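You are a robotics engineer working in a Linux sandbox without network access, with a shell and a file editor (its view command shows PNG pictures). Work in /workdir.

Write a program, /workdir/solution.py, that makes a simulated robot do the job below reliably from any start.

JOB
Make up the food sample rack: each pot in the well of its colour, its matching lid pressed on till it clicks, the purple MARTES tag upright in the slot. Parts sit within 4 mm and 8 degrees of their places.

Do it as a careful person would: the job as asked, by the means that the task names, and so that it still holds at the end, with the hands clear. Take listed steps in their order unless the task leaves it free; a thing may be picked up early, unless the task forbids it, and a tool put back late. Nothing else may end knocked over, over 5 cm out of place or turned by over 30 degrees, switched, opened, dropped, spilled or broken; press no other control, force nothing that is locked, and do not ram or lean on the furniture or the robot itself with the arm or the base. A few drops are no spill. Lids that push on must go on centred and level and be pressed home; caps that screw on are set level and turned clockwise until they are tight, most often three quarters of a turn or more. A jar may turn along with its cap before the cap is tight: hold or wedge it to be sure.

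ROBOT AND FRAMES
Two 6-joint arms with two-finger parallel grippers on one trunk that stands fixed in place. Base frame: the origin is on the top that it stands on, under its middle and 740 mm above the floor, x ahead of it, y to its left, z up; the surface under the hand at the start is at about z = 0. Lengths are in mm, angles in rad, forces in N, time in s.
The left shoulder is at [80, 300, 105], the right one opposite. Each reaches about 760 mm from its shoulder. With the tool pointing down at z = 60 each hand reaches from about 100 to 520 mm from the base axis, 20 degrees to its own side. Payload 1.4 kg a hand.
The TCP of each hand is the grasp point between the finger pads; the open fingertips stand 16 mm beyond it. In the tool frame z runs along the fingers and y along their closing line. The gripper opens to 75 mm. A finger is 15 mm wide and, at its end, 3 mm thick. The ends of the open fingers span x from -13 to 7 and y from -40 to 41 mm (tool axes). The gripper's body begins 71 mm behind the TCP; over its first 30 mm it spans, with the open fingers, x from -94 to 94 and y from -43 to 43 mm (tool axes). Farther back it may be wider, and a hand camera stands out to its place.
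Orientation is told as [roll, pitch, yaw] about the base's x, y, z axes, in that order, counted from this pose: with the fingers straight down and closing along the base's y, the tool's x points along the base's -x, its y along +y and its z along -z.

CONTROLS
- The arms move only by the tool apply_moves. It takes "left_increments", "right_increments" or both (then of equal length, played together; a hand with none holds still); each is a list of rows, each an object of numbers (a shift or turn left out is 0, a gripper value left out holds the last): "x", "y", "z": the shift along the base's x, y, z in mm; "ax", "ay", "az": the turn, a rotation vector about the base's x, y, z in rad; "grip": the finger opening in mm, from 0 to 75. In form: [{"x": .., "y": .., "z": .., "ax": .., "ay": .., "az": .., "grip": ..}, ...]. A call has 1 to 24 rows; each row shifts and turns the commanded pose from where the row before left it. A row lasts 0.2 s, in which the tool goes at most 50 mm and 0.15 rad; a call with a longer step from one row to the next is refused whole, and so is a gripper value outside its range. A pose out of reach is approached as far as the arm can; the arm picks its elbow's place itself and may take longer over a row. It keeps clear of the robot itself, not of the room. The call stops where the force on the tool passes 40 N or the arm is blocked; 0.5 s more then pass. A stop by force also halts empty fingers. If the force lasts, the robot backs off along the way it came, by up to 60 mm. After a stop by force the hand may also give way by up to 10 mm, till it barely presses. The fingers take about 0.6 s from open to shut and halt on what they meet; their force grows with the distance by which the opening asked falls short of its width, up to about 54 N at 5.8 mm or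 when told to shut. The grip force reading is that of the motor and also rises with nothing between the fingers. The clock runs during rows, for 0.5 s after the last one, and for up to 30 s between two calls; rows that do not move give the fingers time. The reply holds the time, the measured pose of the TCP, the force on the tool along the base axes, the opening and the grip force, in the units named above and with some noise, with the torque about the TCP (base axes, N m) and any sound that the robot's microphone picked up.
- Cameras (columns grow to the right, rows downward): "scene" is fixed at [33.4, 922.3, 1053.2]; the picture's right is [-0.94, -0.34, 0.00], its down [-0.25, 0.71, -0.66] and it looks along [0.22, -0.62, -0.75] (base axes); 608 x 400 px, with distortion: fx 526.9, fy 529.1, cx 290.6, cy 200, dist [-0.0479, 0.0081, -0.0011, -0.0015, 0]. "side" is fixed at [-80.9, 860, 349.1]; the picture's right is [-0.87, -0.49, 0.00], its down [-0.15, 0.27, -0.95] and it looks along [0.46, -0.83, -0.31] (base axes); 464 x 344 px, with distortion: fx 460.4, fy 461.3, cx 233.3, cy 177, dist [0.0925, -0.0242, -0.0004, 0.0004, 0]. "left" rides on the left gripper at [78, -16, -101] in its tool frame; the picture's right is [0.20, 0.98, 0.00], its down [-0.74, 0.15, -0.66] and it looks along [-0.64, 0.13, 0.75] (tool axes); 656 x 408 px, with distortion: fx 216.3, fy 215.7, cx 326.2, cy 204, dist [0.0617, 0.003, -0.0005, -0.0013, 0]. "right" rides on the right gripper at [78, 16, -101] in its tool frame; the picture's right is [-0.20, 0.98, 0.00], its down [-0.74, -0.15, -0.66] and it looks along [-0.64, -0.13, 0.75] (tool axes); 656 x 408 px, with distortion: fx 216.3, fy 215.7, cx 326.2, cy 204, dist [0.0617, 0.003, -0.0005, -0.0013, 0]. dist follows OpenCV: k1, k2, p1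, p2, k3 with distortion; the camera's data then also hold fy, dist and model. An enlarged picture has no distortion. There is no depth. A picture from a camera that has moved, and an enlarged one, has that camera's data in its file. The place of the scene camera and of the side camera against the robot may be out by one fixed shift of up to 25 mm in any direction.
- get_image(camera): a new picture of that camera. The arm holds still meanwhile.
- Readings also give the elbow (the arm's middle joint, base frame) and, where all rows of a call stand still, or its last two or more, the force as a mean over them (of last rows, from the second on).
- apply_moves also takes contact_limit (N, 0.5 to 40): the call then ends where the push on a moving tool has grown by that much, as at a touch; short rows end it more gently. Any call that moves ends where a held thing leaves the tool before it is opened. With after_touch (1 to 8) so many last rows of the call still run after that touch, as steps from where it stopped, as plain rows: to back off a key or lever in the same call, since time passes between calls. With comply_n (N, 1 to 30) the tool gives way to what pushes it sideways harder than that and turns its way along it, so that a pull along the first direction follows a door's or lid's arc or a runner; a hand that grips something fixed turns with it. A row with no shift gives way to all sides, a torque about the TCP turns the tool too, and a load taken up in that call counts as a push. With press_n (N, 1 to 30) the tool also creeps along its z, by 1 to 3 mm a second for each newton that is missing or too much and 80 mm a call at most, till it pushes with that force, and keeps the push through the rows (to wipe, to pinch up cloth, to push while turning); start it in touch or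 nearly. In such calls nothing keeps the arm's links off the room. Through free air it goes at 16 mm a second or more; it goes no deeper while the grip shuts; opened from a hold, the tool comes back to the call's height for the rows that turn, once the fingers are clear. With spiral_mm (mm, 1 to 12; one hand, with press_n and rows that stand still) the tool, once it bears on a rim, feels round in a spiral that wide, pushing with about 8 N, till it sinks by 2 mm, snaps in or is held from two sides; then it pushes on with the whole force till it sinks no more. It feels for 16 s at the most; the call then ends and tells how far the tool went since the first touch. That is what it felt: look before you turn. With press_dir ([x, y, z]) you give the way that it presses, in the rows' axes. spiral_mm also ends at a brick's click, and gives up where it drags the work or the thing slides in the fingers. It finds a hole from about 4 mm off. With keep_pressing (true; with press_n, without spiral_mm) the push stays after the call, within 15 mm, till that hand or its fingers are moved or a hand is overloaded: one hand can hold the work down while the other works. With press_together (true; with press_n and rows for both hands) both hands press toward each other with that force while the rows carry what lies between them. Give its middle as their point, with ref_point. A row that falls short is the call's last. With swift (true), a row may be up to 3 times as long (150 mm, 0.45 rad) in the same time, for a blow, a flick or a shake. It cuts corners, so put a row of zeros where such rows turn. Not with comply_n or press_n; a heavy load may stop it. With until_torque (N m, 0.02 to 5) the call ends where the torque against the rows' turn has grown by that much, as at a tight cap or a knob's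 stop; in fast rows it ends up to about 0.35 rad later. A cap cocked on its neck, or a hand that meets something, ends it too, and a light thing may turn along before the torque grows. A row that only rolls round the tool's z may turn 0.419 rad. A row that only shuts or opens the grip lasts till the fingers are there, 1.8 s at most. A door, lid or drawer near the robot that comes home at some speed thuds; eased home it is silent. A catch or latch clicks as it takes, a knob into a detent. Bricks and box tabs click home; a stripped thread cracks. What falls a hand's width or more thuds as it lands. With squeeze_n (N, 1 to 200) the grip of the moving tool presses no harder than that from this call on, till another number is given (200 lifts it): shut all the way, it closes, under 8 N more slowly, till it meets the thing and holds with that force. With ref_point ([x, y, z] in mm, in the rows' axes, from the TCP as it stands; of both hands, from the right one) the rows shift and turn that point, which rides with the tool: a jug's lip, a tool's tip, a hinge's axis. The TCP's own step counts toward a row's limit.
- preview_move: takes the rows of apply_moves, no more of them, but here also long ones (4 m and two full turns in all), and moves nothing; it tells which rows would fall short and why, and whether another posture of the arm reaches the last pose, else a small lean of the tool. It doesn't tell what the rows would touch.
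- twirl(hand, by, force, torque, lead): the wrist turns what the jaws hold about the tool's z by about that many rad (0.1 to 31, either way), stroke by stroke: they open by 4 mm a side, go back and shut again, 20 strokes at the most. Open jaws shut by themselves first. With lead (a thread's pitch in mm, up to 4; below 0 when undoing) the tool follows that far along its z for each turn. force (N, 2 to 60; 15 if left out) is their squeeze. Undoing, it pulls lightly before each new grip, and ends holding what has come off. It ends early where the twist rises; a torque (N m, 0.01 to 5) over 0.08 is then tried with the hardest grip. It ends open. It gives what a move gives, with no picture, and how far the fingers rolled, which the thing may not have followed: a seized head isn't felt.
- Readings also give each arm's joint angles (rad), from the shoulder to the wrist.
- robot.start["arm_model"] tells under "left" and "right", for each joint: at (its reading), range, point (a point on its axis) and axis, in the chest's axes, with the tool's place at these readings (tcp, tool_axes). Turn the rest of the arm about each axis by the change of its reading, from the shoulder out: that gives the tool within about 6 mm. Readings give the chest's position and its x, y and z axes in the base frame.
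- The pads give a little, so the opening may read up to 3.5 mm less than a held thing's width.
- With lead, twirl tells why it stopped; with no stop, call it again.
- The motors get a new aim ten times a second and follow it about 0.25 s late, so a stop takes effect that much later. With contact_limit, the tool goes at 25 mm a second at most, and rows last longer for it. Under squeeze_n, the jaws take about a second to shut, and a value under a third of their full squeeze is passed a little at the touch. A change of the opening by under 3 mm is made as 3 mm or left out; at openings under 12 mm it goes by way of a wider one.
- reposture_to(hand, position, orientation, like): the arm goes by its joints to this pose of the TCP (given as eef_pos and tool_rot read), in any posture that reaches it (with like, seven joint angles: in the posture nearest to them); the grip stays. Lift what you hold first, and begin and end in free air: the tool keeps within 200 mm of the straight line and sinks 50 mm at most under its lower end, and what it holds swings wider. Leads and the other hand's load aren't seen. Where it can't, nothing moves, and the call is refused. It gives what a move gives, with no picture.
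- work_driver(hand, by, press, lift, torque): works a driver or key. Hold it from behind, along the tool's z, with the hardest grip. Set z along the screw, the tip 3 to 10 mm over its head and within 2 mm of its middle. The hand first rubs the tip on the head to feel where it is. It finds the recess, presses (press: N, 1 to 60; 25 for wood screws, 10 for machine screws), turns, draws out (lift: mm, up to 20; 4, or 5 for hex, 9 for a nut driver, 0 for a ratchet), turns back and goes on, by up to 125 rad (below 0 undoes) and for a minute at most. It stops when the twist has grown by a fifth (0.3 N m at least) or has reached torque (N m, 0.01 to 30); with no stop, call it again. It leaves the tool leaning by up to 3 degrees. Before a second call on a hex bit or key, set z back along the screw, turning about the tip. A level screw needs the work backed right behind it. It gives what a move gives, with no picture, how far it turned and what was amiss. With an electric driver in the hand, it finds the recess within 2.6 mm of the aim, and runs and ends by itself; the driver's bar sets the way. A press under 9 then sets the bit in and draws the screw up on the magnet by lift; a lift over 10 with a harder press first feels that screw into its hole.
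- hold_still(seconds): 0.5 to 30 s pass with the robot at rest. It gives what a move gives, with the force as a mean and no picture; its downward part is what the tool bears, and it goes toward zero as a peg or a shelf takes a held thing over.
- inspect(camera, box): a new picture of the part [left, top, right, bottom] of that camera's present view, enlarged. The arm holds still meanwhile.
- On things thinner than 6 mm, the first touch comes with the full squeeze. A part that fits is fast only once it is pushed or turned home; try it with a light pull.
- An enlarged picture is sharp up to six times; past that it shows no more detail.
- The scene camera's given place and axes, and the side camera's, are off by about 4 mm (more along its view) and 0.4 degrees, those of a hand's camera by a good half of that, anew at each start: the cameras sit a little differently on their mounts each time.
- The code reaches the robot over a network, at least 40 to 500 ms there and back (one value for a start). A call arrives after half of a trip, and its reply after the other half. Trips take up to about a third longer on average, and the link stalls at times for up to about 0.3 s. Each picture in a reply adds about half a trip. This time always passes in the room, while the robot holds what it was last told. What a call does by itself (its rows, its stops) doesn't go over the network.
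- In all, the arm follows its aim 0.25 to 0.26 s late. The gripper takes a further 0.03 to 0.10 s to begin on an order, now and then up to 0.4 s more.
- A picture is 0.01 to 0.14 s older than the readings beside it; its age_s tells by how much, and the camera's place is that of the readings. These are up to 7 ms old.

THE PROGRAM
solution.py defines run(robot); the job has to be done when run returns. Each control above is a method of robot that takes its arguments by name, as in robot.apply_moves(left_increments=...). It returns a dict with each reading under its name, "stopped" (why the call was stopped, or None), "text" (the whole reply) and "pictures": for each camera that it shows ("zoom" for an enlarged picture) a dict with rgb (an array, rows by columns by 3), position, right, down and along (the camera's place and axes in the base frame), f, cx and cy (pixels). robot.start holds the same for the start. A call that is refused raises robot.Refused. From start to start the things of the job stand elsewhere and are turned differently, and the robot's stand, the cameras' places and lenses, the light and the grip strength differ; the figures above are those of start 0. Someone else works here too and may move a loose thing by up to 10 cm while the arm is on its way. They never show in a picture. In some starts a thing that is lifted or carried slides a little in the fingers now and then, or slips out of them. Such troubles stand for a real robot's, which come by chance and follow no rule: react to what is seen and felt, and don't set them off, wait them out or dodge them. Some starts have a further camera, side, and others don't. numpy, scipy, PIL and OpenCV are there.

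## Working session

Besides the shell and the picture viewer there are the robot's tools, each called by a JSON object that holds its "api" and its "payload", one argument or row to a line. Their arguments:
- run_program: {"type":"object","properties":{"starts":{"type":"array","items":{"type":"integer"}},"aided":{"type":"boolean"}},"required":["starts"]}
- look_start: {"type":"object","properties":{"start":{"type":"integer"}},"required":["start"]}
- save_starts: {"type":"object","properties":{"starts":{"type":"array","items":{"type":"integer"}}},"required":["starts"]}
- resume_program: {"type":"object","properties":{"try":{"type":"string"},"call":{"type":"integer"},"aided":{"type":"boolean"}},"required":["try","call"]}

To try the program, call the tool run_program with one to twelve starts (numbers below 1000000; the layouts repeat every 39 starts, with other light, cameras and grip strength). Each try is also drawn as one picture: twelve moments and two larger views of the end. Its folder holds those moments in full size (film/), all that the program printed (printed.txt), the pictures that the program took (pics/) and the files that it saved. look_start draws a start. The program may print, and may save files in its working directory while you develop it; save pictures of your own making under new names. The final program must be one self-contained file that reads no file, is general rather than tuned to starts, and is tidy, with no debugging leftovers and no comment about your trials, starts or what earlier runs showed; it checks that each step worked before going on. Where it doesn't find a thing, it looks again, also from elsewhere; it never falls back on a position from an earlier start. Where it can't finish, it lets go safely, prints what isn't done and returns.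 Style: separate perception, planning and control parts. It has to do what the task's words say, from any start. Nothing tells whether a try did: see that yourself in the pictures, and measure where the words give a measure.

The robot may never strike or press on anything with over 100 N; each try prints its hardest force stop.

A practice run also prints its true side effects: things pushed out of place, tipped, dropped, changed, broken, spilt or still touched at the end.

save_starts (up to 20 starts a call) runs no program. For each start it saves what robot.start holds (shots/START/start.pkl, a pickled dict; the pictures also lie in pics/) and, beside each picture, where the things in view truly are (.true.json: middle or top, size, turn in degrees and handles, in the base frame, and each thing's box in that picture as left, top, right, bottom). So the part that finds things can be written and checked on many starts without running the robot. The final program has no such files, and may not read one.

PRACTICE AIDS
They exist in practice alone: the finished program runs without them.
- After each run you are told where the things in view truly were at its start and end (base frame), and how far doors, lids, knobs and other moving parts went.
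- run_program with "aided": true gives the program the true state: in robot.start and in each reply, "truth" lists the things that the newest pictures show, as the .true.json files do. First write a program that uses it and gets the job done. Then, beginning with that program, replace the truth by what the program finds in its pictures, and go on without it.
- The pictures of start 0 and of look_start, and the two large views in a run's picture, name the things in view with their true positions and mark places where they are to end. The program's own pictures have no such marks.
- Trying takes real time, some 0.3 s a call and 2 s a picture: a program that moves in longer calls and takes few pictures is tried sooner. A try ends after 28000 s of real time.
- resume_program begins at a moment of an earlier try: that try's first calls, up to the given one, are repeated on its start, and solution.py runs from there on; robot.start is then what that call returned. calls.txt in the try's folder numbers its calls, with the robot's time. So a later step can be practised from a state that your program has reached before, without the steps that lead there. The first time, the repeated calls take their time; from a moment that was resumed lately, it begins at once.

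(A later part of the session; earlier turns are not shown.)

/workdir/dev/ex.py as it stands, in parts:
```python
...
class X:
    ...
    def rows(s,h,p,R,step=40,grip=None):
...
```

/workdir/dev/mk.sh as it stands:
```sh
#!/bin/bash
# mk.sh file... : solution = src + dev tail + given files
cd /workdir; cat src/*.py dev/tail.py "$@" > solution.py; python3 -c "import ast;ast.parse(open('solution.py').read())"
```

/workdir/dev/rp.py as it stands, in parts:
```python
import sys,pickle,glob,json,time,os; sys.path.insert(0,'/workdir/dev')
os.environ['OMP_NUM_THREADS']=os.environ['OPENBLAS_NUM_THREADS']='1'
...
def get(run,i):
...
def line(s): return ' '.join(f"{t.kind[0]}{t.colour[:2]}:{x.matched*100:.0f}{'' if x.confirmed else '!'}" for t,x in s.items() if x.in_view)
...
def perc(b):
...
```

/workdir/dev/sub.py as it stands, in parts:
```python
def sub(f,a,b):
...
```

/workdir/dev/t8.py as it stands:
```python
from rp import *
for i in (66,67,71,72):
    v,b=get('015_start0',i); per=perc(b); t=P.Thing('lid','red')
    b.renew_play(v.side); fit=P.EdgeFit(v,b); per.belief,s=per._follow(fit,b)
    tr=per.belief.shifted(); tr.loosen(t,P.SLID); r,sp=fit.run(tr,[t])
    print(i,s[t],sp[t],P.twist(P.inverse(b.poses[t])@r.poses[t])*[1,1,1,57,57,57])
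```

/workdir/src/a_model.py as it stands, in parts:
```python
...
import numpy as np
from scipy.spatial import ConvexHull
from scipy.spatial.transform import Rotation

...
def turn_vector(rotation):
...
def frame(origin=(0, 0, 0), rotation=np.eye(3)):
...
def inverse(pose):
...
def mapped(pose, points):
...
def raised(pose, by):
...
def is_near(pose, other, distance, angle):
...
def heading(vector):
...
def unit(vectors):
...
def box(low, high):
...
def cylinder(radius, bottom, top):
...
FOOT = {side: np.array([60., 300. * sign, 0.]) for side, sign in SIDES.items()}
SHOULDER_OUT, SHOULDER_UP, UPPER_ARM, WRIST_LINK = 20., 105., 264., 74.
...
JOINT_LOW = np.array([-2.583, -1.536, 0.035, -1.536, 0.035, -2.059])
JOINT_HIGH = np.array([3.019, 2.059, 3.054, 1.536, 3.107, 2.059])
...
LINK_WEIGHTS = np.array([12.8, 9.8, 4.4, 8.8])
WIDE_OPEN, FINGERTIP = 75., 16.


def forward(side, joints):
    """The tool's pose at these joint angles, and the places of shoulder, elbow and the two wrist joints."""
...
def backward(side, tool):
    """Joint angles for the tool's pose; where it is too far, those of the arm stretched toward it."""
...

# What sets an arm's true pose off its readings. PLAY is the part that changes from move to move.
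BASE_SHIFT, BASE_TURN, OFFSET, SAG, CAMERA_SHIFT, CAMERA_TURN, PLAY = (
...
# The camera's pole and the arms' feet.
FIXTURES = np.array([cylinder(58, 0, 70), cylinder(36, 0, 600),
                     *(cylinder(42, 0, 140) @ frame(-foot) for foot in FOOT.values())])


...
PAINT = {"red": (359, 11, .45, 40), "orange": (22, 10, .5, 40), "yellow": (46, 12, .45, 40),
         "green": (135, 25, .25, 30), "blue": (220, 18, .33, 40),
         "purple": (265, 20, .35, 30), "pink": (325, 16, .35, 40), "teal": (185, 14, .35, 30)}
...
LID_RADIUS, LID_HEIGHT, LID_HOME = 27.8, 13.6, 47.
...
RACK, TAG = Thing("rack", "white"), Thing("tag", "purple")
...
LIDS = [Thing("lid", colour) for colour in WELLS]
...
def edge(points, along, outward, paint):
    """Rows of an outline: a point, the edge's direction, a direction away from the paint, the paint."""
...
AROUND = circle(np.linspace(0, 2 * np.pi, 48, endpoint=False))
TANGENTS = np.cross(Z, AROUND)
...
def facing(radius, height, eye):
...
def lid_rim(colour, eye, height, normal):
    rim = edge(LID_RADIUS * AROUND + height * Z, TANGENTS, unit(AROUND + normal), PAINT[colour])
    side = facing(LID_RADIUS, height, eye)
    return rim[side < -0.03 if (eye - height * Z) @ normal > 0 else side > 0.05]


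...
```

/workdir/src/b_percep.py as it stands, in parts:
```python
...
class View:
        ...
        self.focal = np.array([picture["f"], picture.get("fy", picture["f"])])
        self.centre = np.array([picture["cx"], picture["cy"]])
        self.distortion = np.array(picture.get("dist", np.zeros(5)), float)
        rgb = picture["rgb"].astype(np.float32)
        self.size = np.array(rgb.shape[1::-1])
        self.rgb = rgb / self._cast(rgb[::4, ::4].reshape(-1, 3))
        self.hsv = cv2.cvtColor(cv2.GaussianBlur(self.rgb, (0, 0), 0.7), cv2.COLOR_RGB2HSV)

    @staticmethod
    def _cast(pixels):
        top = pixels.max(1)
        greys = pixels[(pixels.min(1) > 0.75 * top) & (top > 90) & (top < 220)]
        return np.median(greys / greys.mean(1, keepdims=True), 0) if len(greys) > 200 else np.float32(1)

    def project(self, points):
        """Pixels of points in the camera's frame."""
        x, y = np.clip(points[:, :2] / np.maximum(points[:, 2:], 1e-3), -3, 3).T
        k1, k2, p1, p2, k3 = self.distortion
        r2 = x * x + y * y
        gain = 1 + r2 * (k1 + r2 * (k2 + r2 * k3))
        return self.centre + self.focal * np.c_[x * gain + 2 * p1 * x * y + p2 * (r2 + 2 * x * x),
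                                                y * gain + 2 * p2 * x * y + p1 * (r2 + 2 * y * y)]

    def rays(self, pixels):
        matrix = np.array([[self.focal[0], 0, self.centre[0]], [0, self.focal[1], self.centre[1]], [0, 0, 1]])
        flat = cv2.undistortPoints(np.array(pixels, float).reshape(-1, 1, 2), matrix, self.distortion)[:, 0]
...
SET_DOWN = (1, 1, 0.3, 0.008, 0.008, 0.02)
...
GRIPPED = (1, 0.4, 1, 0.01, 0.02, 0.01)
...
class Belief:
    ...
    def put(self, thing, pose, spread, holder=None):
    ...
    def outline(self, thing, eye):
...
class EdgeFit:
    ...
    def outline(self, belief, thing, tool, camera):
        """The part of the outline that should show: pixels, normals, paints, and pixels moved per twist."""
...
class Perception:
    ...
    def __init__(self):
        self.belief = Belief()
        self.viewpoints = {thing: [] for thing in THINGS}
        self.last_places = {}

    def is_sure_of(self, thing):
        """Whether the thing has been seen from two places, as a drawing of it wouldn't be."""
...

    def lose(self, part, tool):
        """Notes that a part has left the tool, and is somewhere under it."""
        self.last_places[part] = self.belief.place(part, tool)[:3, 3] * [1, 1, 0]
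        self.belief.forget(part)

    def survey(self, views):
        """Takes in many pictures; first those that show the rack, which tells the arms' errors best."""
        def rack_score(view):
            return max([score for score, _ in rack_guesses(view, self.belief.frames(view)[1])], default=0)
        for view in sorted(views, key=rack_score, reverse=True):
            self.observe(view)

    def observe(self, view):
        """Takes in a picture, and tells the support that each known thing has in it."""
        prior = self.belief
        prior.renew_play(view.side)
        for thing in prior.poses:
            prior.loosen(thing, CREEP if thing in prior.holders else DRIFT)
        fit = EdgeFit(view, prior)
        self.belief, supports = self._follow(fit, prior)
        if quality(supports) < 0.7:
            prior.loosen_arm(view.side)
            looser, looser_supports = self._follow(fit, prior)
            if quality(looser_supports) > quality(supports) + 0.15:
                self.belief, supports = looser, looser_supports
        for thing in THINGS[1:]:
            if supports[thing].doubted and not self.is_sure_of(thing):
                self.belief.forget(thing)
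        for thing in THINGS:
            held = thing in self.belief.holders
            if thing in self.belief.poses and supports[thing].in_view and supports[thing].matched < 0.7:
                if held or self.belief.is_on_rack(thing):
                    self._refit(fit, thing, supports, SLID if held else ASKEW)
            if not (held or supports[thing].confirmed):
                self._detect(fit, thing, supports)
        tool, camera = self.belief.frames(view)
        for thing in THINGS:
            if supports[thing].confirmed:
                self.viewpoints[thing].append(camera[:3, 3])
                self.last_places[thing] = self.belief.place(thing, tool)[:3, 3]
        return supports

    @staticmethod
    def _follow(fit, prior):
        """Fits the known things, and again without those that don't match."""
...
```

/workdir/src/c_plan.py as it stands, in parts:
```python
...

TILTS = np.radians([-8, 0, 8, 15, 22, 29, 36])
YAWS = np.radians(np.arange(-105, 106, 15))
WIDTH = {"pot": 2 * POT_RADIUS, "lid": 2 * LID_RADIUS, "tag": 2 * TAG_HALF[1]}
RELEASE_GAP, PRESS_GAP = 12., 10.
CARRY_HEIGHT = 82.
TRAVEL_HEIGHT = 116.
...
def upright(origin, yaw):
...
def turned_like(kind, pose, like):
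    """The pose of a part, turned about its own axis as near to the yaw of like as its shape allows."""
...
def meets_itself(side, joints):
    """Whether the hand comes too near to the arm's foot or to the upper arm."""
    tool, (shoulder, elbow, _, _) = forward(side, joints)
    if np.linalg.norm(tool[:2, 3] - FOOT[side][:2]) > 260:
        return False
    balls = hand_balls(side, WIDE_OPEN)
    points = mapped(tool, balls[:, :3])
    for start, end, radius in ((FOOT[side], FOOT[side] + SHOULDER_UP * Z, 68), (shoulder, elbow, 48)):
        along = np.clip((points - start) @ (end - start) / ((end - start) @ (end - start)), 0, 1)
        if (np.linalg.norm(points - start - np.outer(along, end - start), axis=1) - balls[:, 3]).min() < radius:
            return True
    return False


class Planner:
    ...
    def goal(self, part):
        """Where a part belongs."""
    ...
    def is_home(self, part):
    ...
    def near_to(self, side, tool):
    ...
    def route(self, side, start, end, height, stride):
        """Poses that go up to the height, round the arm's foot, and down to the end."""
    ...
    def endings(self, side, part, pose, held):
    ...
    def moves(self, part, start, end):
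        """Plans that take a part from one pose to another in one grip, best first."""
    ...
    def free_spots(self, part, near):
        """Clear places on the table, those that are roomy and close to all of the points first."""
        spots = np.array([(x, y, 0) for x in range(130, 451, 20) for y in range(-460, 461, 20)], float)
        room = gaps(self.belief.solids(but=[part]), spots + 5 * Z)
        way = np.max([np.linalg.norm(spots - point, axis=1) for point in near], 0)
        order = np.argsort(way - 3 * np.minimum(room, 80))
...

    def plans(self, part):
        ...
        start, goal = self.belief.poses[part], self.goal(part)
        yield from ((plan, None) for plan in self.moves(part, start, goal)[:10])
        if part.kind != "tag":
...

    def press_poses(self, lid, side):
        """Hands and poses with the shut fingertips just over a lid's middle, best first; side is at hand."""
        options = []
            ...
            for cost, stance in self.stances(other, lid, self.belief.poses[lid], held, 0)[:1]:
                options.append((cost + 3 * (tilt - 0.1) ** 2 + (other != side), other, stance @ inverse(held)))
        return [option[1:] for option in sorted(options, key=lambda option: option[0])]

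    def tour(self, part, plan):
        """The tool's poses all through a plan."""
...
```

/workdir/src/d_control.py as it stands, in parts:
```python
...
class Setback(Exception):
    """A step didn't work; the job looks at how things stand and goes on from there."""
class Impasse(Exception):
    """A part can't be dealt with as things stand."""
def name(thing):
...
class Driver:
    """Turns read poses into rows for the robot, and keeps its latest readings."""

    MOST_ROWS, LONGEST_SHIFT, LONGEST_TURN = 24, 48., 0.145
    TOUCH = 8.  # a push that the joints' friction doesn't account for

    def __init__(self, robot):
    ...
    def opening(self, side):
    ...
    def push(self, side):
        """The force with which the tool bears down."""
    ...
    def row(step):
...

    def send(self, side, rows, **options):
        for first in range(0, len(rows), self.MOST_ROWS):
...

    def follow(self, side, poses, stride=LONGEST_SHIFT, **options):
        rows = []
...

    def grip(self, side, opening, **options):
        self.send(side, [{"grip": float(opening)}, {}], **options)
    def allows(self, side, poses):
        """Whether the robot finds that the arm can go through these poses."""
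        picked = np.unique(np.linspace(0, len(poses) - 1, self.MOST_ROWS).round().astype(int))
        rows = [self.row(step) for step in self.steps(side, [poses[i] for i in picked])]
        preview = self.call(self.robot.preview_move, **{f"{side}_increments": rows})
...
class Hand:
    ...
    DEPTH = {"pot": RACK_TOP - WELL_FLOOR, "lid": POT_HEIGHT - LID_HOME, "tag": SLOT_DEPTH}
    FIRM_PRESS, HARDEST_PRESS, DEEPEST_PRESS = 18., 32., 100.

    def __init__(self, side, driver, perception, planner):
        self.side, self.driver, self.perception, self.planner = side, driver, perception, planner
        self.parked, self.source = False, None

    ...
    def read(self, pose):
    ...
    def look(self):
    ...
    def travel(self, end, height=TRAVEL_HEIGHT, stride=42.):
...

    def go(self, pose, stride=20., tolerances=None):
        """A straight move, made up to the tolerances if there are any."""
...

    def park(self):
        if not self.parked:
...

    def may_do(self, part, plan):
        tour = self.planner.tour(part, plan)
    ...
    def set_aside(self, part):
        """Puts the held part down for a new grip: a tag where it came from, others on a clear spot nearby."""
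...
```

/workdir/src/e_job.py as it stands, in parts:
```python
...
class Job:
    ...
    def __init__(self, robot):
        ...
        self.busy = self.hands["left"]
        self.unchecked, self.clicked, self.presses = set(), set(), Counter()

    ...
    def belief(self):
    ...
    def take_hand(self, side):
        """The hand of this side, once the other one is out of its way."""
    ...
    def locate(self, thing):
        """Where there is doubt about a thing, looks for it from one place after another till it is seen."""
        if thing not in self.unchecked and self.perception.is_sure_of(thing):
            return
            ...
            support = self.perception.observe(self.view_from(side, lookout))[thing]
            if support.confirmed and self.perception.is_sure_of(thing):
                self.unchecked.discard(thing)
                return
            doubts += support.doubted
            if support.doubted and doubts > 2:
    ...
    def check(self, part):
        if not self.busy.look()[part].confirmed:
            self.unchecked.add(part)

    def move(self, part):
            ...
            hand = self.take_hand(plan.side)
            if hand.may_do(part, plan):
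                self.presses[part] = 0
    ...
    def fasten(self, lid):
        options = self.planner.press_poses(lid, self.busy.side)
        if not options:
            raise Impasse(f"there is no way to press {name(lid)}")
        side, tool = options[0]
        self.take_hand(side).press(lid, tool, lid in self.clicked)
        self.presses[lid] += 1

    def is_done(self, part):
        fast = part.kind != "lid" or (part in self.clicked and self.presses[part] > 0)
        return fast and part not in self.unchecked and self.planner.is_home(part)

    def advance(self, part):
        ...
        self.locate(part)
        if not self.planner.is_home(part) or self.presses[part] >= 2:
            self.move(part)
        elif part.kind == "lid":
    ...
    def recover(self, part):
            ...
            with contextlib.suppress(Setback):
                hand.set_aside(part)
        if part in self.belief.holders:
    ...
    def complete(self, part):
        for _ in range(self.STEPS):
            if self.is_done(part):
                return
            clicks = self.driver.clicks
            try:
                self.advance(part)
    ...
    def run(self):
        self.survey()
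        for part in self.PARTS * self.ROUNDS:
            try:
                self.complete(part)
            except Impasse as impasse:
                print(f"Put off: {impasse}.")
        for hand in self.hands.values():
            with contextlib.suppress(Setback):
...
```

```bash
cd /workdir && cp -r src dev/src_015 && cat > dev/ed1.py <<'E'
from sub import sub
A,B,C,D,J=('src/'+f for f in('a_model.py','b_percep.py','c_plan.py','d_control.py','e_job.py'))
sub(A,"from scipy.spatial import ConvexHull\n","from scipy.spatial import ConvexHull, Delaunay\n")
sub(A,'''    rim = edge(LID_RADIUS * AROUND + height * Z, TANGENTS, unit(AROUND + normal), PAINT[colour])
    side = facing(LID_RADIUS, height, eye)
    return rim[side < -0.03 if (eye - height * Z) @ normal > 0 else side > 0.05]
''','''    """The part of a rim that is on the lid's outline. Its face looks the paler, the flatter it is seen."""
    side, steepness = facing(LID_RADIUS, height, eye), unit(eye - height * Z) @ normal
    paint = np.multiply(PAINT[colour], [1, 1, np.clip(1.6 * steepness - 0.1, 0.25, 1) if steepness > 0 else 1, 1])
    rim = edge(LID_RADIUS * AROUND + height * Z, TANGENTS, unit(AROUND + normal), paint)
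    return rim[side < -0.03 if steepness > 0 else side > 0.05]
''')
sub(A,'''WIDE_OPEN, FINGERTIP = 75., 16.
''','''JOINT_STIFFNESS = np.array([90., 90., 90., 10., 10., 10.])  # N m per rad
WIDE_OPEN, FINGERTIP = 75., 16.
''')
sub(A,'''# What sets an arm's true pose off''','''def give(side, joints):
    """How far each joint has to be told past its angle for each newton that the fingertips push straight down."""
    def height(angles):
        return mapped(forward(side, angles)[0], FINGERTIP * Z)[2]
    levers = np.array([height(joints + nudge) - height(joints) for nudge in 1e-3 * np.eye(6)])
    return -levers / JOINT_STIFFNESS


# What sets an arm's true pose off''')
sub(A,'''FIXTURES = np.array([cylinder(58, 0, 70), cylinder(36, 0, 600),
                     *(cylinder(42, 0, 140) @ frame(-foot) for foot in FOOT.values())])
''','''FIXTURES = np.array([cylinder(58, 0, 70), cylinder(36, 0, 600)]
                    + [solid @ frame(-foot) for foot in FOOT.values()
                       for solid in (cylinder(42, 0, 140), box((-36, -100, 0), (36, 100, 20)))])
''')
sub(C,"TILTS = np.radians([-8, 0,","TILTS = np.radians([-24, -16, -8, 0,")
sub(C,'''    for start, end, radius in ((FOOT[side], FOOT[side] + SHOULDER_UP * Z, 68), (shoulder, elbow, 48)):
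''','''    plate = FOOT[side] + [(11, -75, 38), (11, 75, 38)]
    for start, end, radius in ((*plate, 36), (FOOT[side], shoulder, 50), (shoulder, elbow, 48)):
''')
sub(C,'''        """Clear places on the table, those that are roomy and close to all of the points first."""
        spots = np.array([(x, y, 0) for x in range(130, 451, 20) for y in range(-460, 461, 20)], float)
''','''        """Clear places on the known part of the table, those that are roomy and close to all of the points first."""
        spots = np.array([(x, y, 0) for x in range(130, 451, 20) for y in range(-460, 461, 20)], float)
        spots = spots[Delaunay(self.perception.table).find_simplex(spots[:, :2]) >= 0]
''')
sub(C,"self.moves(part, start, goal)[:10])","self.moves(part, start, goal)[:20])")
sub(C,"cost + 3 * (tilt - 0.1) ** 2 + (other != side)","cost + 8 * (tilt - 0.1) ** 2 + (other != side)")
sub(B,'''        self.last_places = {}

''','''        self.last_places, self.unchecked = {}, set()
        self.table = [foot[:2] for foot in FOOT.values()]

''')
sub(B,'''        for view in sorted(views, key=rack_score, reverse=True):
            self.observe(view)
''','''        for view in sorted(views, key=rack_score, reverse=True):
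            self.observe(view)
''')
sub(B,'''                self.last_places[thing] = self.belief.place(thing, tool)[:3, 3]
''','''                self.last_places[thing] = self.belief.place(thing, tool)[:3, 3]
                self.unchecked.discard(thing)
                if self.is_sure_of(thing) and thing not in self.belief.holders:
                    self.table.append(self.last_places[thing][:2])
''')

s=open('/workdir/'+D).read()
a=s.index("    def follow(self, side, poses"); b=s.index("    def grip(self, side")
s=s[:a]+'''    def rows(self, step, stride):
        count = int(max(np.linalg.norm(step[:3]) / stride, np.linalg.norm(step[3:]) / self.LONGEST_TURN)) + 1
        return [dict(zip(self.AXES, map(float, step / count)))] * count

    def follow(self, side, poses, stride=LONGEST_SHIFT):
        self.send(side, [row for step in self.steps(side, poses) for row in self.rows(step, stride)] + [{}])

    def lower(self, side, by, stride=CREEP):
        self.send(side, self.rows(by * self.DOWN, stride) + [{}])

    def settle(self, side, pose, sideways, upward):
        """Brings the soft joints to a pose, within these tolerances.

        Each try ends with a short way down, so that friction acts as it will on the way farther down.
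        """
        step, = self.steps(side, [pose])
        for _ in range(6):
            run_in = self.RUN_IN * self.DOWN
            self.send(side, self.rows(step - run_in, 15) + [{}] + self.rows(run_in, self.CREEP) + [{}])
            step, = self.steps(side, [pose])
            if np.hypot(*step[:2]) < sideways and abs(step[2]) < upward and np.linalg.norm(step[3:]) < sideways / 30:
                return
            if step[2] < -upward and self.push(side) > self.TOUCH:
                raise Setback("the hand has come down on something")
            step /= max(np.linalg.norm(step[:3]) / 10, np.linalg.norm(step[3:]) / 0.1, 1)

    def load(self, side, touch, before, after):
        """Changes the force with which the fingertips push straight down, from the read pose where they touched."""
        joints = backward(side, touch)
        per_newton = give(side, joints)
        forces = np.linspace(before, after, int(abs(after - before) / 4) + 3)
        poses = [forward(side, joints + force * per_newton)[0] for force in forces]
        self.send(side, [row for step in self.between(poses) for row in self.rows(step, self.LONGEST_SHIFT)] + [{}])

'''+s[b:]
a=s.index("    @staticmethod\n    def row(step)"); b=s.index("    def send(self")
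s=s[:a]+'''    @staticmethod
    def between(poses):
        return [np.r_[b[:3, 3] - a[:3, 3], turn_vector(b[:3, :3] @ a[:3, :3].T)] for a, b in itertools.pairwise(poses)]

    def steps(self, side, poses):
        """From the tool's pose through the poses, each kept within the joints' ranges."""
        poses = [forward(side, np.clip(backward(side, pose), JOINT_LOW, JOINT_HIGH - 0.02))[0] for pose in poses]
        return self.between([self.pose(side), *poses])

'''+s[b:]
a=s.index("    def go(self, pose"); b=s.index("    def park(self)")
s=s[:a]+'''    def settle(self, pose, sideways, upward):
        self.driver.settle(self.side, self.read(pose), sideways, upward)

    def rise(self, by):
        self.driver.follow(self.side, [self.read(self.planner.near_to(self.side, raised(self.pose, by)))], 20)

'''+s[b:]
a=s.index("    def may_do(self")
s=s[:a]+'''    def may_go(self, tour):
        way = self.planner.route(self.side, self.pose, tour[0], TRAVEL_HEIGHT, 60)
        return self.driver.allows(self.side, [self.read(pose) for pose in way + tour[1:]])

    def holds(self, part):
        return abs(self.driver.opening(self.side) + 1 - WIDTH[part.kind]) < 4

    def watch(self, part):
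        """Looks at the held part and at what lies under it."""
        if self.look()[part].doubted or not self.holds(part):
            raise Setback(f"{name(part)} has slipped")

    def sight(self, part, plan):
        """Looks at the part, and gives the tool's pose on it if it's still where the plan has it."""
        if not self.look()[part].confirmed:
            raise Setback(f"{name(part)} isn't where it was")
        pose = turned_like(part.kind, self.belief.poses[part], plan.start)
        if not is_near(pose, plan.start, 8, 0.2):
            raise Setback(f"{name(part)} has been moved")
        return pose @ inverse(plan.held)

    def pick(self, part, plan):
        tool = plan.start @ inverse(plan.held)
        self.travel(self.planner.near_to(self.side, raised(tool, TRAVEL_HEIGHT - tool[2, 3])))
        self.settle(raised(self.sight(part, plan), 28), 2, 4)
        self.settle(self.sight(part, plan), 1.2, 1.5)
        self.source = self.sight(part, plan) @ plan.held
        self.driver.grip(self.side, 0, squeeze_n=self.SQUEEZE[part.kind])
        if not self.holds(part):
            raise Setback(f"the fingers missed {name(part)}")
        self.grasp = self.pose
        held = inverse(self.grasp) @ self.source
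        held[1, 3] -= mapped(held, self.GRIP_HEIGHT[part.kind] * Z)[1]
        self.belief.put(part, held, GRIPPED, self.side)

    def target(self, part, spot):
        return self.planner.goal(part) if spot is None else spot

    def aim(self, part, spot, ending):
        """The tool's pose that has the held part on its target, as the two are now believed to be."""
        return turned_like(part.kind, self.target(part, spot), ending) @ inverse(self.belief.poses[part])

    def carry(self, part, spot):
        """Carries the held part over its goal, or over a spot; tells how it is to be turned there."""
        held, target = self.belief.poses[part], self.target(part, spot)
        for _, ending in self.planner.endings(self.side, part, target, held):
            tool = ending @ inverse(held)
            if self.may_go([tool]):
                above = self.planner.near_to(self.side, raised(tool, max(CARRY_HEIGHT - target[2, 3], 30)))
                self.travel(above, self.pose[2, 3] + CARRY_HEIGHT - (self.pose @ held)[2, 3], 28.)
                return ending
        raise Setback(f"{name(part)} can't be set down the way it is held")

    def align(self, part, spot, ending):
        """Closes in till the part hangs just over its target; gives up if one of the two shifts meanwhile."""
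        hover = self.DEPTH[part.kind] + 5 if spot is None or part.kind == "tag" else 8
        planned = self.aim(part, spot, ending)
        for tries in range(5):
            self.watch(part)
            aim = self.aim(part, spot, ending)
            if not is_near(aim, planned, 10, 0.1):
                return False
            if tries and is_near(raised(aim, self.pose[2, 3] - aim[2, 3]), self.pose, 0.6 + 0.2 * tries, 0.03):
                return True
            self.settle(raised(aim, hover), 0.6, 2)
        return False

    def seat(self, tool):
        """Lowers the tool till it bears on something or is at its pose, and tells whether it got there."""
        clicks = self.driver.clicks
        self.driver.lower(self.side, self.pose[2, 3] - tool[2, 3] + 2)
        for _ in range(2):
            if self.pose[2, 3] - tool[2, 3] > 1.5 and self.driver.push(self.side) < Driver.TOUCH:
                self.driver.lower(self.side, 4)
        return self.pose[2, 3] - tool[2, 3] < 3.5 or self.driver.clicks > clicks

    def deliver(self, part, spot=None):
        """Puts the held part in its goal, or on a spot."""
        for _ in range(4):
            ending = self.carry(part, spot)
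            if not self.align(part, spot, ending):
                continue
            if self.seat(self.aim(part, spot, ending)):
                pose = self.pose @ self.belief.poses[part]
                origin = (*pose[:2, 3], self.target(part, spot)[2, 3])
                self.belief.put(part, upright(origin, heading(pose[:3, 0])), SET_DOWN)
                return self.let_go()
            self.driver.lower(self.side, -20, 10)
        raise Setback(f"{name(part)} doesn't go in")

    def put_back(self, part):
        """Returns the held part to where it came from, for a new grip; by feel if it can't be aimed there."""
        with contextlib.suppress(Setback):
            return self.deliver(part, self.source)
        if part in self.belief.holders and self.holds(part):
            height = self.grasp[2, 3] + CARRY_HEIGHT - self.source[2, 3]
            self.travel(self.planner.near_to(self.side, raised(self.grasp, height - self.grasp[2, 3])), height, 28.)
            self.settle(raised(self.grasp, 28), 1.5, 4)
            self.seat(self.grasp)

    def let_go(self):
        self.driver.grip(self.side, min(self.driver.opening(self.side) + 1 + RELEASE_GAP, WIDE_OPEN))
        self.rise(36)
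        self.driver.grip(self.side, WIDE_OPEN)

    def touch_down(self):
        """Lowers the tool till it is held up."""
        self.driver.lower(self.side, PRESS_GAP)
        for _ in range(4):
            height = self.pose[2, 3]
            self.driver.lower(self.side, 5)
            if height - self.pose[2, 3] < 2:
                return
        raise Setback("the fingertips have met nothing")

    def press(self, lid, tool, has_clicked):
        """Presses on the lid with the shut fingertips: firmly, and ever harder till it has clicked."""
        place = self.belief.poses[lid]
        self.driver.grip(self.side, 0, squeeze_n=10)
        self.travel(tool)
        if self.look()[lid].doubted or not is_near(self.belief.poses[lid], place, 5, np.inf):
            raise Setback(f"{name(lid)} isn't where it was")
        self.settle(frame(self.belief.poses[lid][:3, 3] - place[:3, 3]) @ tool, 1.5, 4)
        clicks, force = self.driver.clicks, 0
        self.touch_down()
        touch = self.driver.pose(self.side)
        while force < 1.4 * self.HARDEST_PRESS and is_near(self.driver.pose(self.side), touch, self.SKID, np.inf):
            enough = self.FIRM_PRESS if has_clicked or self.driver.clicks > clicks else self.HARDEST_PRESS
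            if self.driver.push(self.side) > enough:
                break
            self.driver.load(self.side, touch, force, force + 4)
            force += 4
        self.driver.load(self.side, touch, force, 0)
        self.rise(30)
        self.driver.grip(self.side, WIDE_OPEN)
'''
open('/workdir/'+D,'w').write(s)
sub(D,'''    MOST_ROWS, LONGEST_SHIFT, LONGEST_TURN = 24, 48., 0.145
''','''    AXES, DOWN = ("x", "y", "z", "ax", "ay", "az"), np.array([0., 0., -1., 0., 0., 0.])
    MOST_ROWS, LONGEST_SHIFT, LONGEST_TURN = 24, 48., 0.145
    CREEP, RUN_IN = 3.5, 9.
''')
sub(D,"rows = [self.row(step) for step in self.steps(side, [poses[i] for i in picked])]","rows = [dict(zip(self.AXES, map(float, step))) for step in self.steps(side, [poses[i] for i in picked])]")
sub(D,"FIRM_PRESS, HARDEST_PRESS, DEEPEST_PRESS = 18., 32., 100.","FIRM_PRESS, HARDEST_PRESS, SKID = 18., 32., 9.")
sub(D,"self.parked, self.source = False, None","self.parked, self.source, self.grasp = False, None, None")
sub(J,"self.unchecked, self.clicked, self.presses = set(), set(), Counter()","self.clicked, self.presses = set(), Counter()")
sub(J,'''        if thing not in self.unchecked and self.perception.is_sure_of(thing):''','''        if self.perception.knows(thing):''')
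sub(J,'''            if support.confirmed and self.perception.is_sure_of(thing):
                self.unchecked.discard(thing)
                return
''','''            if self.perception.knows(thing):
                return
''')
sub(J,'''        if not self.busy.look()[part].confirmed:
            self.unchecked.add(part)
''','''        self.perception.unchecked.add(part)
        self.busy.look()
''')
sub(J,"if hand.may_do(part, plan):","if hand.may_go(self.planner.tour(part, plan)):")
sub(J,'''        options = self.planner.press_poses(lid, self.busy.side)
        if not options:
            raise Impasse(f"there is no way to press {name(lid)}")
        side, tool = options[0]
        self.take_hand(side).press(lid, tool, lid in self.clicked)
        self.presses[lid] += 1
''','''        for side, tool in self.planner.press_poses(lid, self.busy.side):
            hand = self.take_hand(side)
            if hand.may_go([tool]):
                hand.press(lid, tool, lid in self.clicked)
                self.presses[lid] += 1
                return self.check(lid)
        raise Impasse(f"there is no way to press {name(lid)}")
''')
sub(J,"return fast and part not in self.unchecked and self.planner.is_home(part)","return fast and self.perception.knows(part) and self.planner.is_home(part)")
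sub(J,"hand.set_aside(part)","hand.put_back(part)")
sub(J,'''        for part in self.PARTS * self.ROUNDS:
            try:
                self.complete(part)
            except Impasse as impasse:
                print(f"Put off: {impasse}.")
''','''        for done in range(self.ROUNDS):
            if done:
                self.perception.unchecked.update([*LIDS, TAG])
            for part in self.PARTS:
                try:
                    self.complete(part)
                except Impasse as impasse:
                    print(f"Put off: {impasse}.")
            if done and all(map(self.is_done, self.PARTS)):
                break
''')
sub(J,'''        if not self.planner.is_home(part) or self.presses[part] >= 2:
''','''        if self.is_done(part):
            return
        if not self.planner.is_home(part) or self.presses[part] >= 2:
''')
sub(B,'''    def lose(self, part, tool):''','''    def knows(self, thing):
        return self.is_sure_of(thing) and thing not in self.unchecked

    def lose(self, part, tool):''')
E
cd dev && python3 ed1.py && python3 t8.py && python3 - <<'E'
from rp import *
for i in (82,86):
    v,b=get('015_start31',i); per=perc(b); print(line(per.observe(v)))
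E
time python3 t2.py 'range(39)' | tail -42 | cut -c1-150
```

```text
66 Support(points=43, share=0.8269230769230769, matched=np.float64(0.13953488372093023)) Support(points=44, share=0.8301886792452831, matched=np.float64(0.9545454545454546)) [-1.9  0.2  0.4  1.3 11.2  0. ]
67 Support(points=43, share=0.8269230769230769, matched=np.float64(0.13953488372093023)) Support(points=44, share=0.8301886792452831, matched=np.float64(0.9772727272727273)) [-2.   0.2  0.4  1.2 11.1 -0. ]
71 Support(points=43, share=0.8269230769230769, matched=np.float64(0.11627906976744186)) Support(points=44, share=0.8301886792452831, matched=np.float64(0.9545454545454546)) [-1.8  0.2  0.3  1.3 11.3 -0. ]
72 Support(points=43, share=0.8269230769230769, matched=np.float64(0.06976744186046512)) Support(points=44, share=0.8301886792452831, matched=np.float64(1.0)) [-0.2  0.3 -0.5  1.  10.7 -0. ]
lgr:98
lgr:94
0 3s l8/-0/0 l8/-0/0 l8/0/-0 l15/0/0 l8/31/15 r8/-0/-0 r15/-0/-0 l22/-0/0 r8/0/-0 r8/0/-0 r29/-23/60
1 3s l8/0/0 l8/-0/-0 l15/15/-0 l8/-0/-0 l29/-0/-15 r29/-15/-0 r15/-0/-0 r15/0/15 l15/-0/-0 - l29/35/49
2 3s l8/-0/0 l8/-0/0 l15/31/-0 l8/-0/0 l8/0/-0 r36/0/-15 l8/-0/0 l15/0/-0 r29/0/0 r15/-0/0 r15/-17/-52
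3 3s l8/-0/0 l8/-0/-0 l15/31/0 l8/-0/0 l15/-0/-0 l8/0/0 r15/0/0 r22/15/0 r22/-15/-0 r15/0/0 r22/-30/-48
4 3s l15/-0/-0 l8/0/15 l8/-0/-15 l8/0/-15 l8/-0/30 r8/-0/0 r8/-15/-15 r15/0/-0 r15/0/0 r15/0/-15 r29/-43/19
5 3s l8/0/-0 l8/0/15 l8/15/-0 l8/15/0 l8/0/30 r8/0/-0 r8/-0/0 r15/0/-0 r8/-0/-0 r8/0/-0 r15/-38/53
6 3s l8/-0/-0 l8/0/-15 r8/0/-0 l8/0/0 l15/-0/-15 r8/0/-0 r8/-15/0 r8/-0/-0 r15/0/-0 r8/-0/-0 r15/-25/-88
7 2s l22/0/-0 l15/-0/-0 l8/-0/-0 l29/0/0 l15/-0/15 r8/0/-0 r8/0/0 r8/0/-0 r-0/-45/-0 r8/0/0 r22/-21/-4
8 3s l15/0/0 l15/0/-15 l8/0/0 l8/0/-15 l15/-0/15 r8/-15/-0 r8/-0/0 r15/-0/0 r15/0/-0 l8/0/15 r29/-25/25
9 2s l22/-0/0 l15/-0/-0 l22/0/0 l8/15/-0 l15/-0/-0 r15/-0/-0 r-0/-45/0 r8/-0/-0 r15/-0/15 r15/0/-0 r15/-34/-62
10 3s l8/0/0 l8/0/-0 l29/0/0 l8/-0/-0 l8/0/0 r15/-0/-0 r15/-0/-0 r29/-0/-15 r8/-15/-0 r8/-0/-0 l22/31/-61
11 3s l8/0/0 l8/-0/-0 l15/-0/0 l8/0/-0 l8/-0/0 l22/-0/0 l15/0/0 r15/0/0 r22/0/0 r15/-31/15 r29/-32/-48
12 3s l8/-0/-0 l15/0/-0 r22/-0/-0 l22/-0/0 l22/0/-0 r22/0/-0 r15/15/15 r22/0/-0 r15/-31/-0 r8/-0/0 r22/-15/-43
13 3s l22/-0/0 l-0/46/-0 l8/-0/0 l-0/46/0 l22/-0/0 r15/-0/-0 l8/0/0 r22/0/0 r8/0/0 r8/0/-0 r22/-27/39
14 3s l8/-0/-0 l8/31/0 l8/-0/-0 l8/0/0 l8/-0/-0 r8/-0/0 r8/0/-0 l15/0/-0 r8/0/-0 r15/0/0 r22/-24/-54
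15 2s l29/0/-0 l36/-0/15 r22/0/-0 r15/-0/-0 l22/-0/-15 r36/0/15 r8/-0/-0 r8/15/-0 r8/0/15 r22/-0/-0 r15/-28/-68
16 3s l15/0/0 l15/31/0 r15/-0/15 l8/0/-15 l15/0/-15 r8/0/0 r8/-0/0 r8/-0/15 r8/-15/15 r8/-0/-15 r15/-8/-50
17 3s l29/0/-0 r15/0/0 l15/-0/-15 l15/0/-0 l15/-0/15 r8/0/0 r8/0/-0 r8/0/0 r15/-31/-0 r15/0/0 r15/-21/40
18 3s l15/30/0 l8/15/-0 l8/0/15 l15/0/-0 l8/0/-0 r8/-0/0 r8/-0/0 r8/-0/-15 r15/-0/0 r15/-0/0 l29/19/-3
19 3s l8/-0/0 r15/-0/-0 l29/0/0 r29/31/-31 r8/0/15 r-0/-15/-0 r22/-0/-0 r8/0/-0 r8/0/0 r8/0/15 r15/9/65
20 3s l8/-0/0 l36/-0/15 l8/0/-0 l15/-0/0 l8/-0/15 r15/-0/15 r8/0/-0 r8/-0/0 r8/-0/-0 r8/0/0 r15/6/39
21 3s l8/31/-0 l8/-0/0 l8/-0/0 l8/0/-15 l15/-0/-15 l8/0/-0 r8/-15/-0 r15/0/15 r8/-0/0 r15/0/0 l22/26/70
22 3s l8/-0/-0 l8/-0/-0 l8/15/-0 l8/-0/-0 l8/0/15 r8/0/-0 r15/-0/-0 r15/0/0 r8/-0/0 r8/-15/-0 l15/23/-47
23 3s l8/0/-0 l8/-0/-0 l15/0/-0 l8/0/-0 l8/0/15 r8/0/-0 r15/-0/0 r22/0/-0 r22/-0/-0 r8/0/-0 r15/-15/54
24 2s l15/0/-0 l36/-0/0 l8/0/-0 l22/31/0 l29/0/0 r8/0/-15 r8/-0/0 r8/-0/-0 r8/-0/0 r8/0/0 r8/-3/-53
25 2s l29/-0/0 l8/31/-15 l8/15/-0 l8/0/-15 l22/0/15 r15/-0/0 r15/-15/0 r8/0/0 l29/-0/0 l8/0/-0 r29/-25/38
26 3s l8/-0/-0 l8/0/-0 l8/-0/0 l8/-0/0 l15/-0/-0 l15/-0/-0 r8/-0/0 r15/0/0 r15/0/0 r8/-0/-0 r29/-32/-60
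27 3s l8/-0/0 l8/15/-0 l8/31/-0 l8/-0/31 l15/0/-0 l15/0/-0 l29/-61/-15 r15/0/-0 l-0/105/-15 l8/-0/-0 l-0/19/59
28 3s l8/0/0 l8/31/-15 l8/0/0 l8/-0/0 l8/0/-30 r8/0/-0 l15/-0/0 l8/-0/15 r15/0/-15 l8/15/-15 l15/40/13
29 3s l8/-0/0 l8/-0/-0 l15/0/0 l8/15/-0 l15/0/15 r8/0/15 r8/-0/-0 r15/-0/-15 r8/-0/0 r8/0/0 r15/-16/52
30 3s r15/0/0 l15/0/0 l8/31/-15 l36/-0/0 l29/0/-0 r8/-0/-0 r29/-0/-0 r8/-30/-0 r8/0/0 r8/0/-0 r15/-24/-48
31 2s r8/15/-0 r8/0/0 l15/0/0 r29/-0/-15 l36/-0/-0 r8/-30/-0 r36/-0/0 r8/0/0 r22/-0/0 r15/-0/-0 r15/-27/-73
32 2s l15/0/0 l8/0/0 l15/0/0 l8/-0/0 l15/-0/-0 r29/0/-0 r15/-0/15 r8/-0/15 r15/-31/-0 r15/0/0 l29/27/57
33 2s l22/0/0 l36/0/-0 r8/0/15 l15/-0/0 l15/0/15 r8/-0/0 r8/0/0 r8/0/15 r-8/60/-45 r8/0/-15 r15/-10/12
34 3s l8/15/-0 l8/-0/-0 l8/-0/-0 l8/0/0 l15/-0/-0 r36/0/-0 r22/-0/-0 r15/0/15 l22/-0/0 l8/15/0 r15/-38/-56
35 3s l8/-0/-0 l8/0/-0 l8/-0/0 l15/31/15 l15/-0/0 r8/0/-0 r8/-0/-0 r8/15/-0 r8/-0/-0 r8/-15/-0 r15/-30/-61
36 3s l22/-0/-0 l8/-0/0 l8/-0/-0 l8/15/0 l8/0/15 r8/-0/-0 r22/0/-15 r15/-0/0 r8/0/0 r8/0/0 r29/-46/37
37 3s r8/15/0 r15/-0/-0 l8/-0/0 l8/15/-0 l15/0/15 r8/-30/0 r22/0/0 r8/-0/-0 r15/-0/15 r8/-0/-0 r15/-30/40
38 3s l8/0/0 l15/-0/-0 l15/0/0 l8/-0/-0 l8/0/-0 l8/0/0 l15/0/-0 l15/15/0 l15/0/-0 r29/-0/-15 l22/20/-68
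real	1m48.099s
user	1m48.246s
sys	0m0.029s
```

```bash
cd /workdir && dev/mk.sh && python3 -m pyflakes solution.py 2>/dev/null | head
```

```text
(no output)
```

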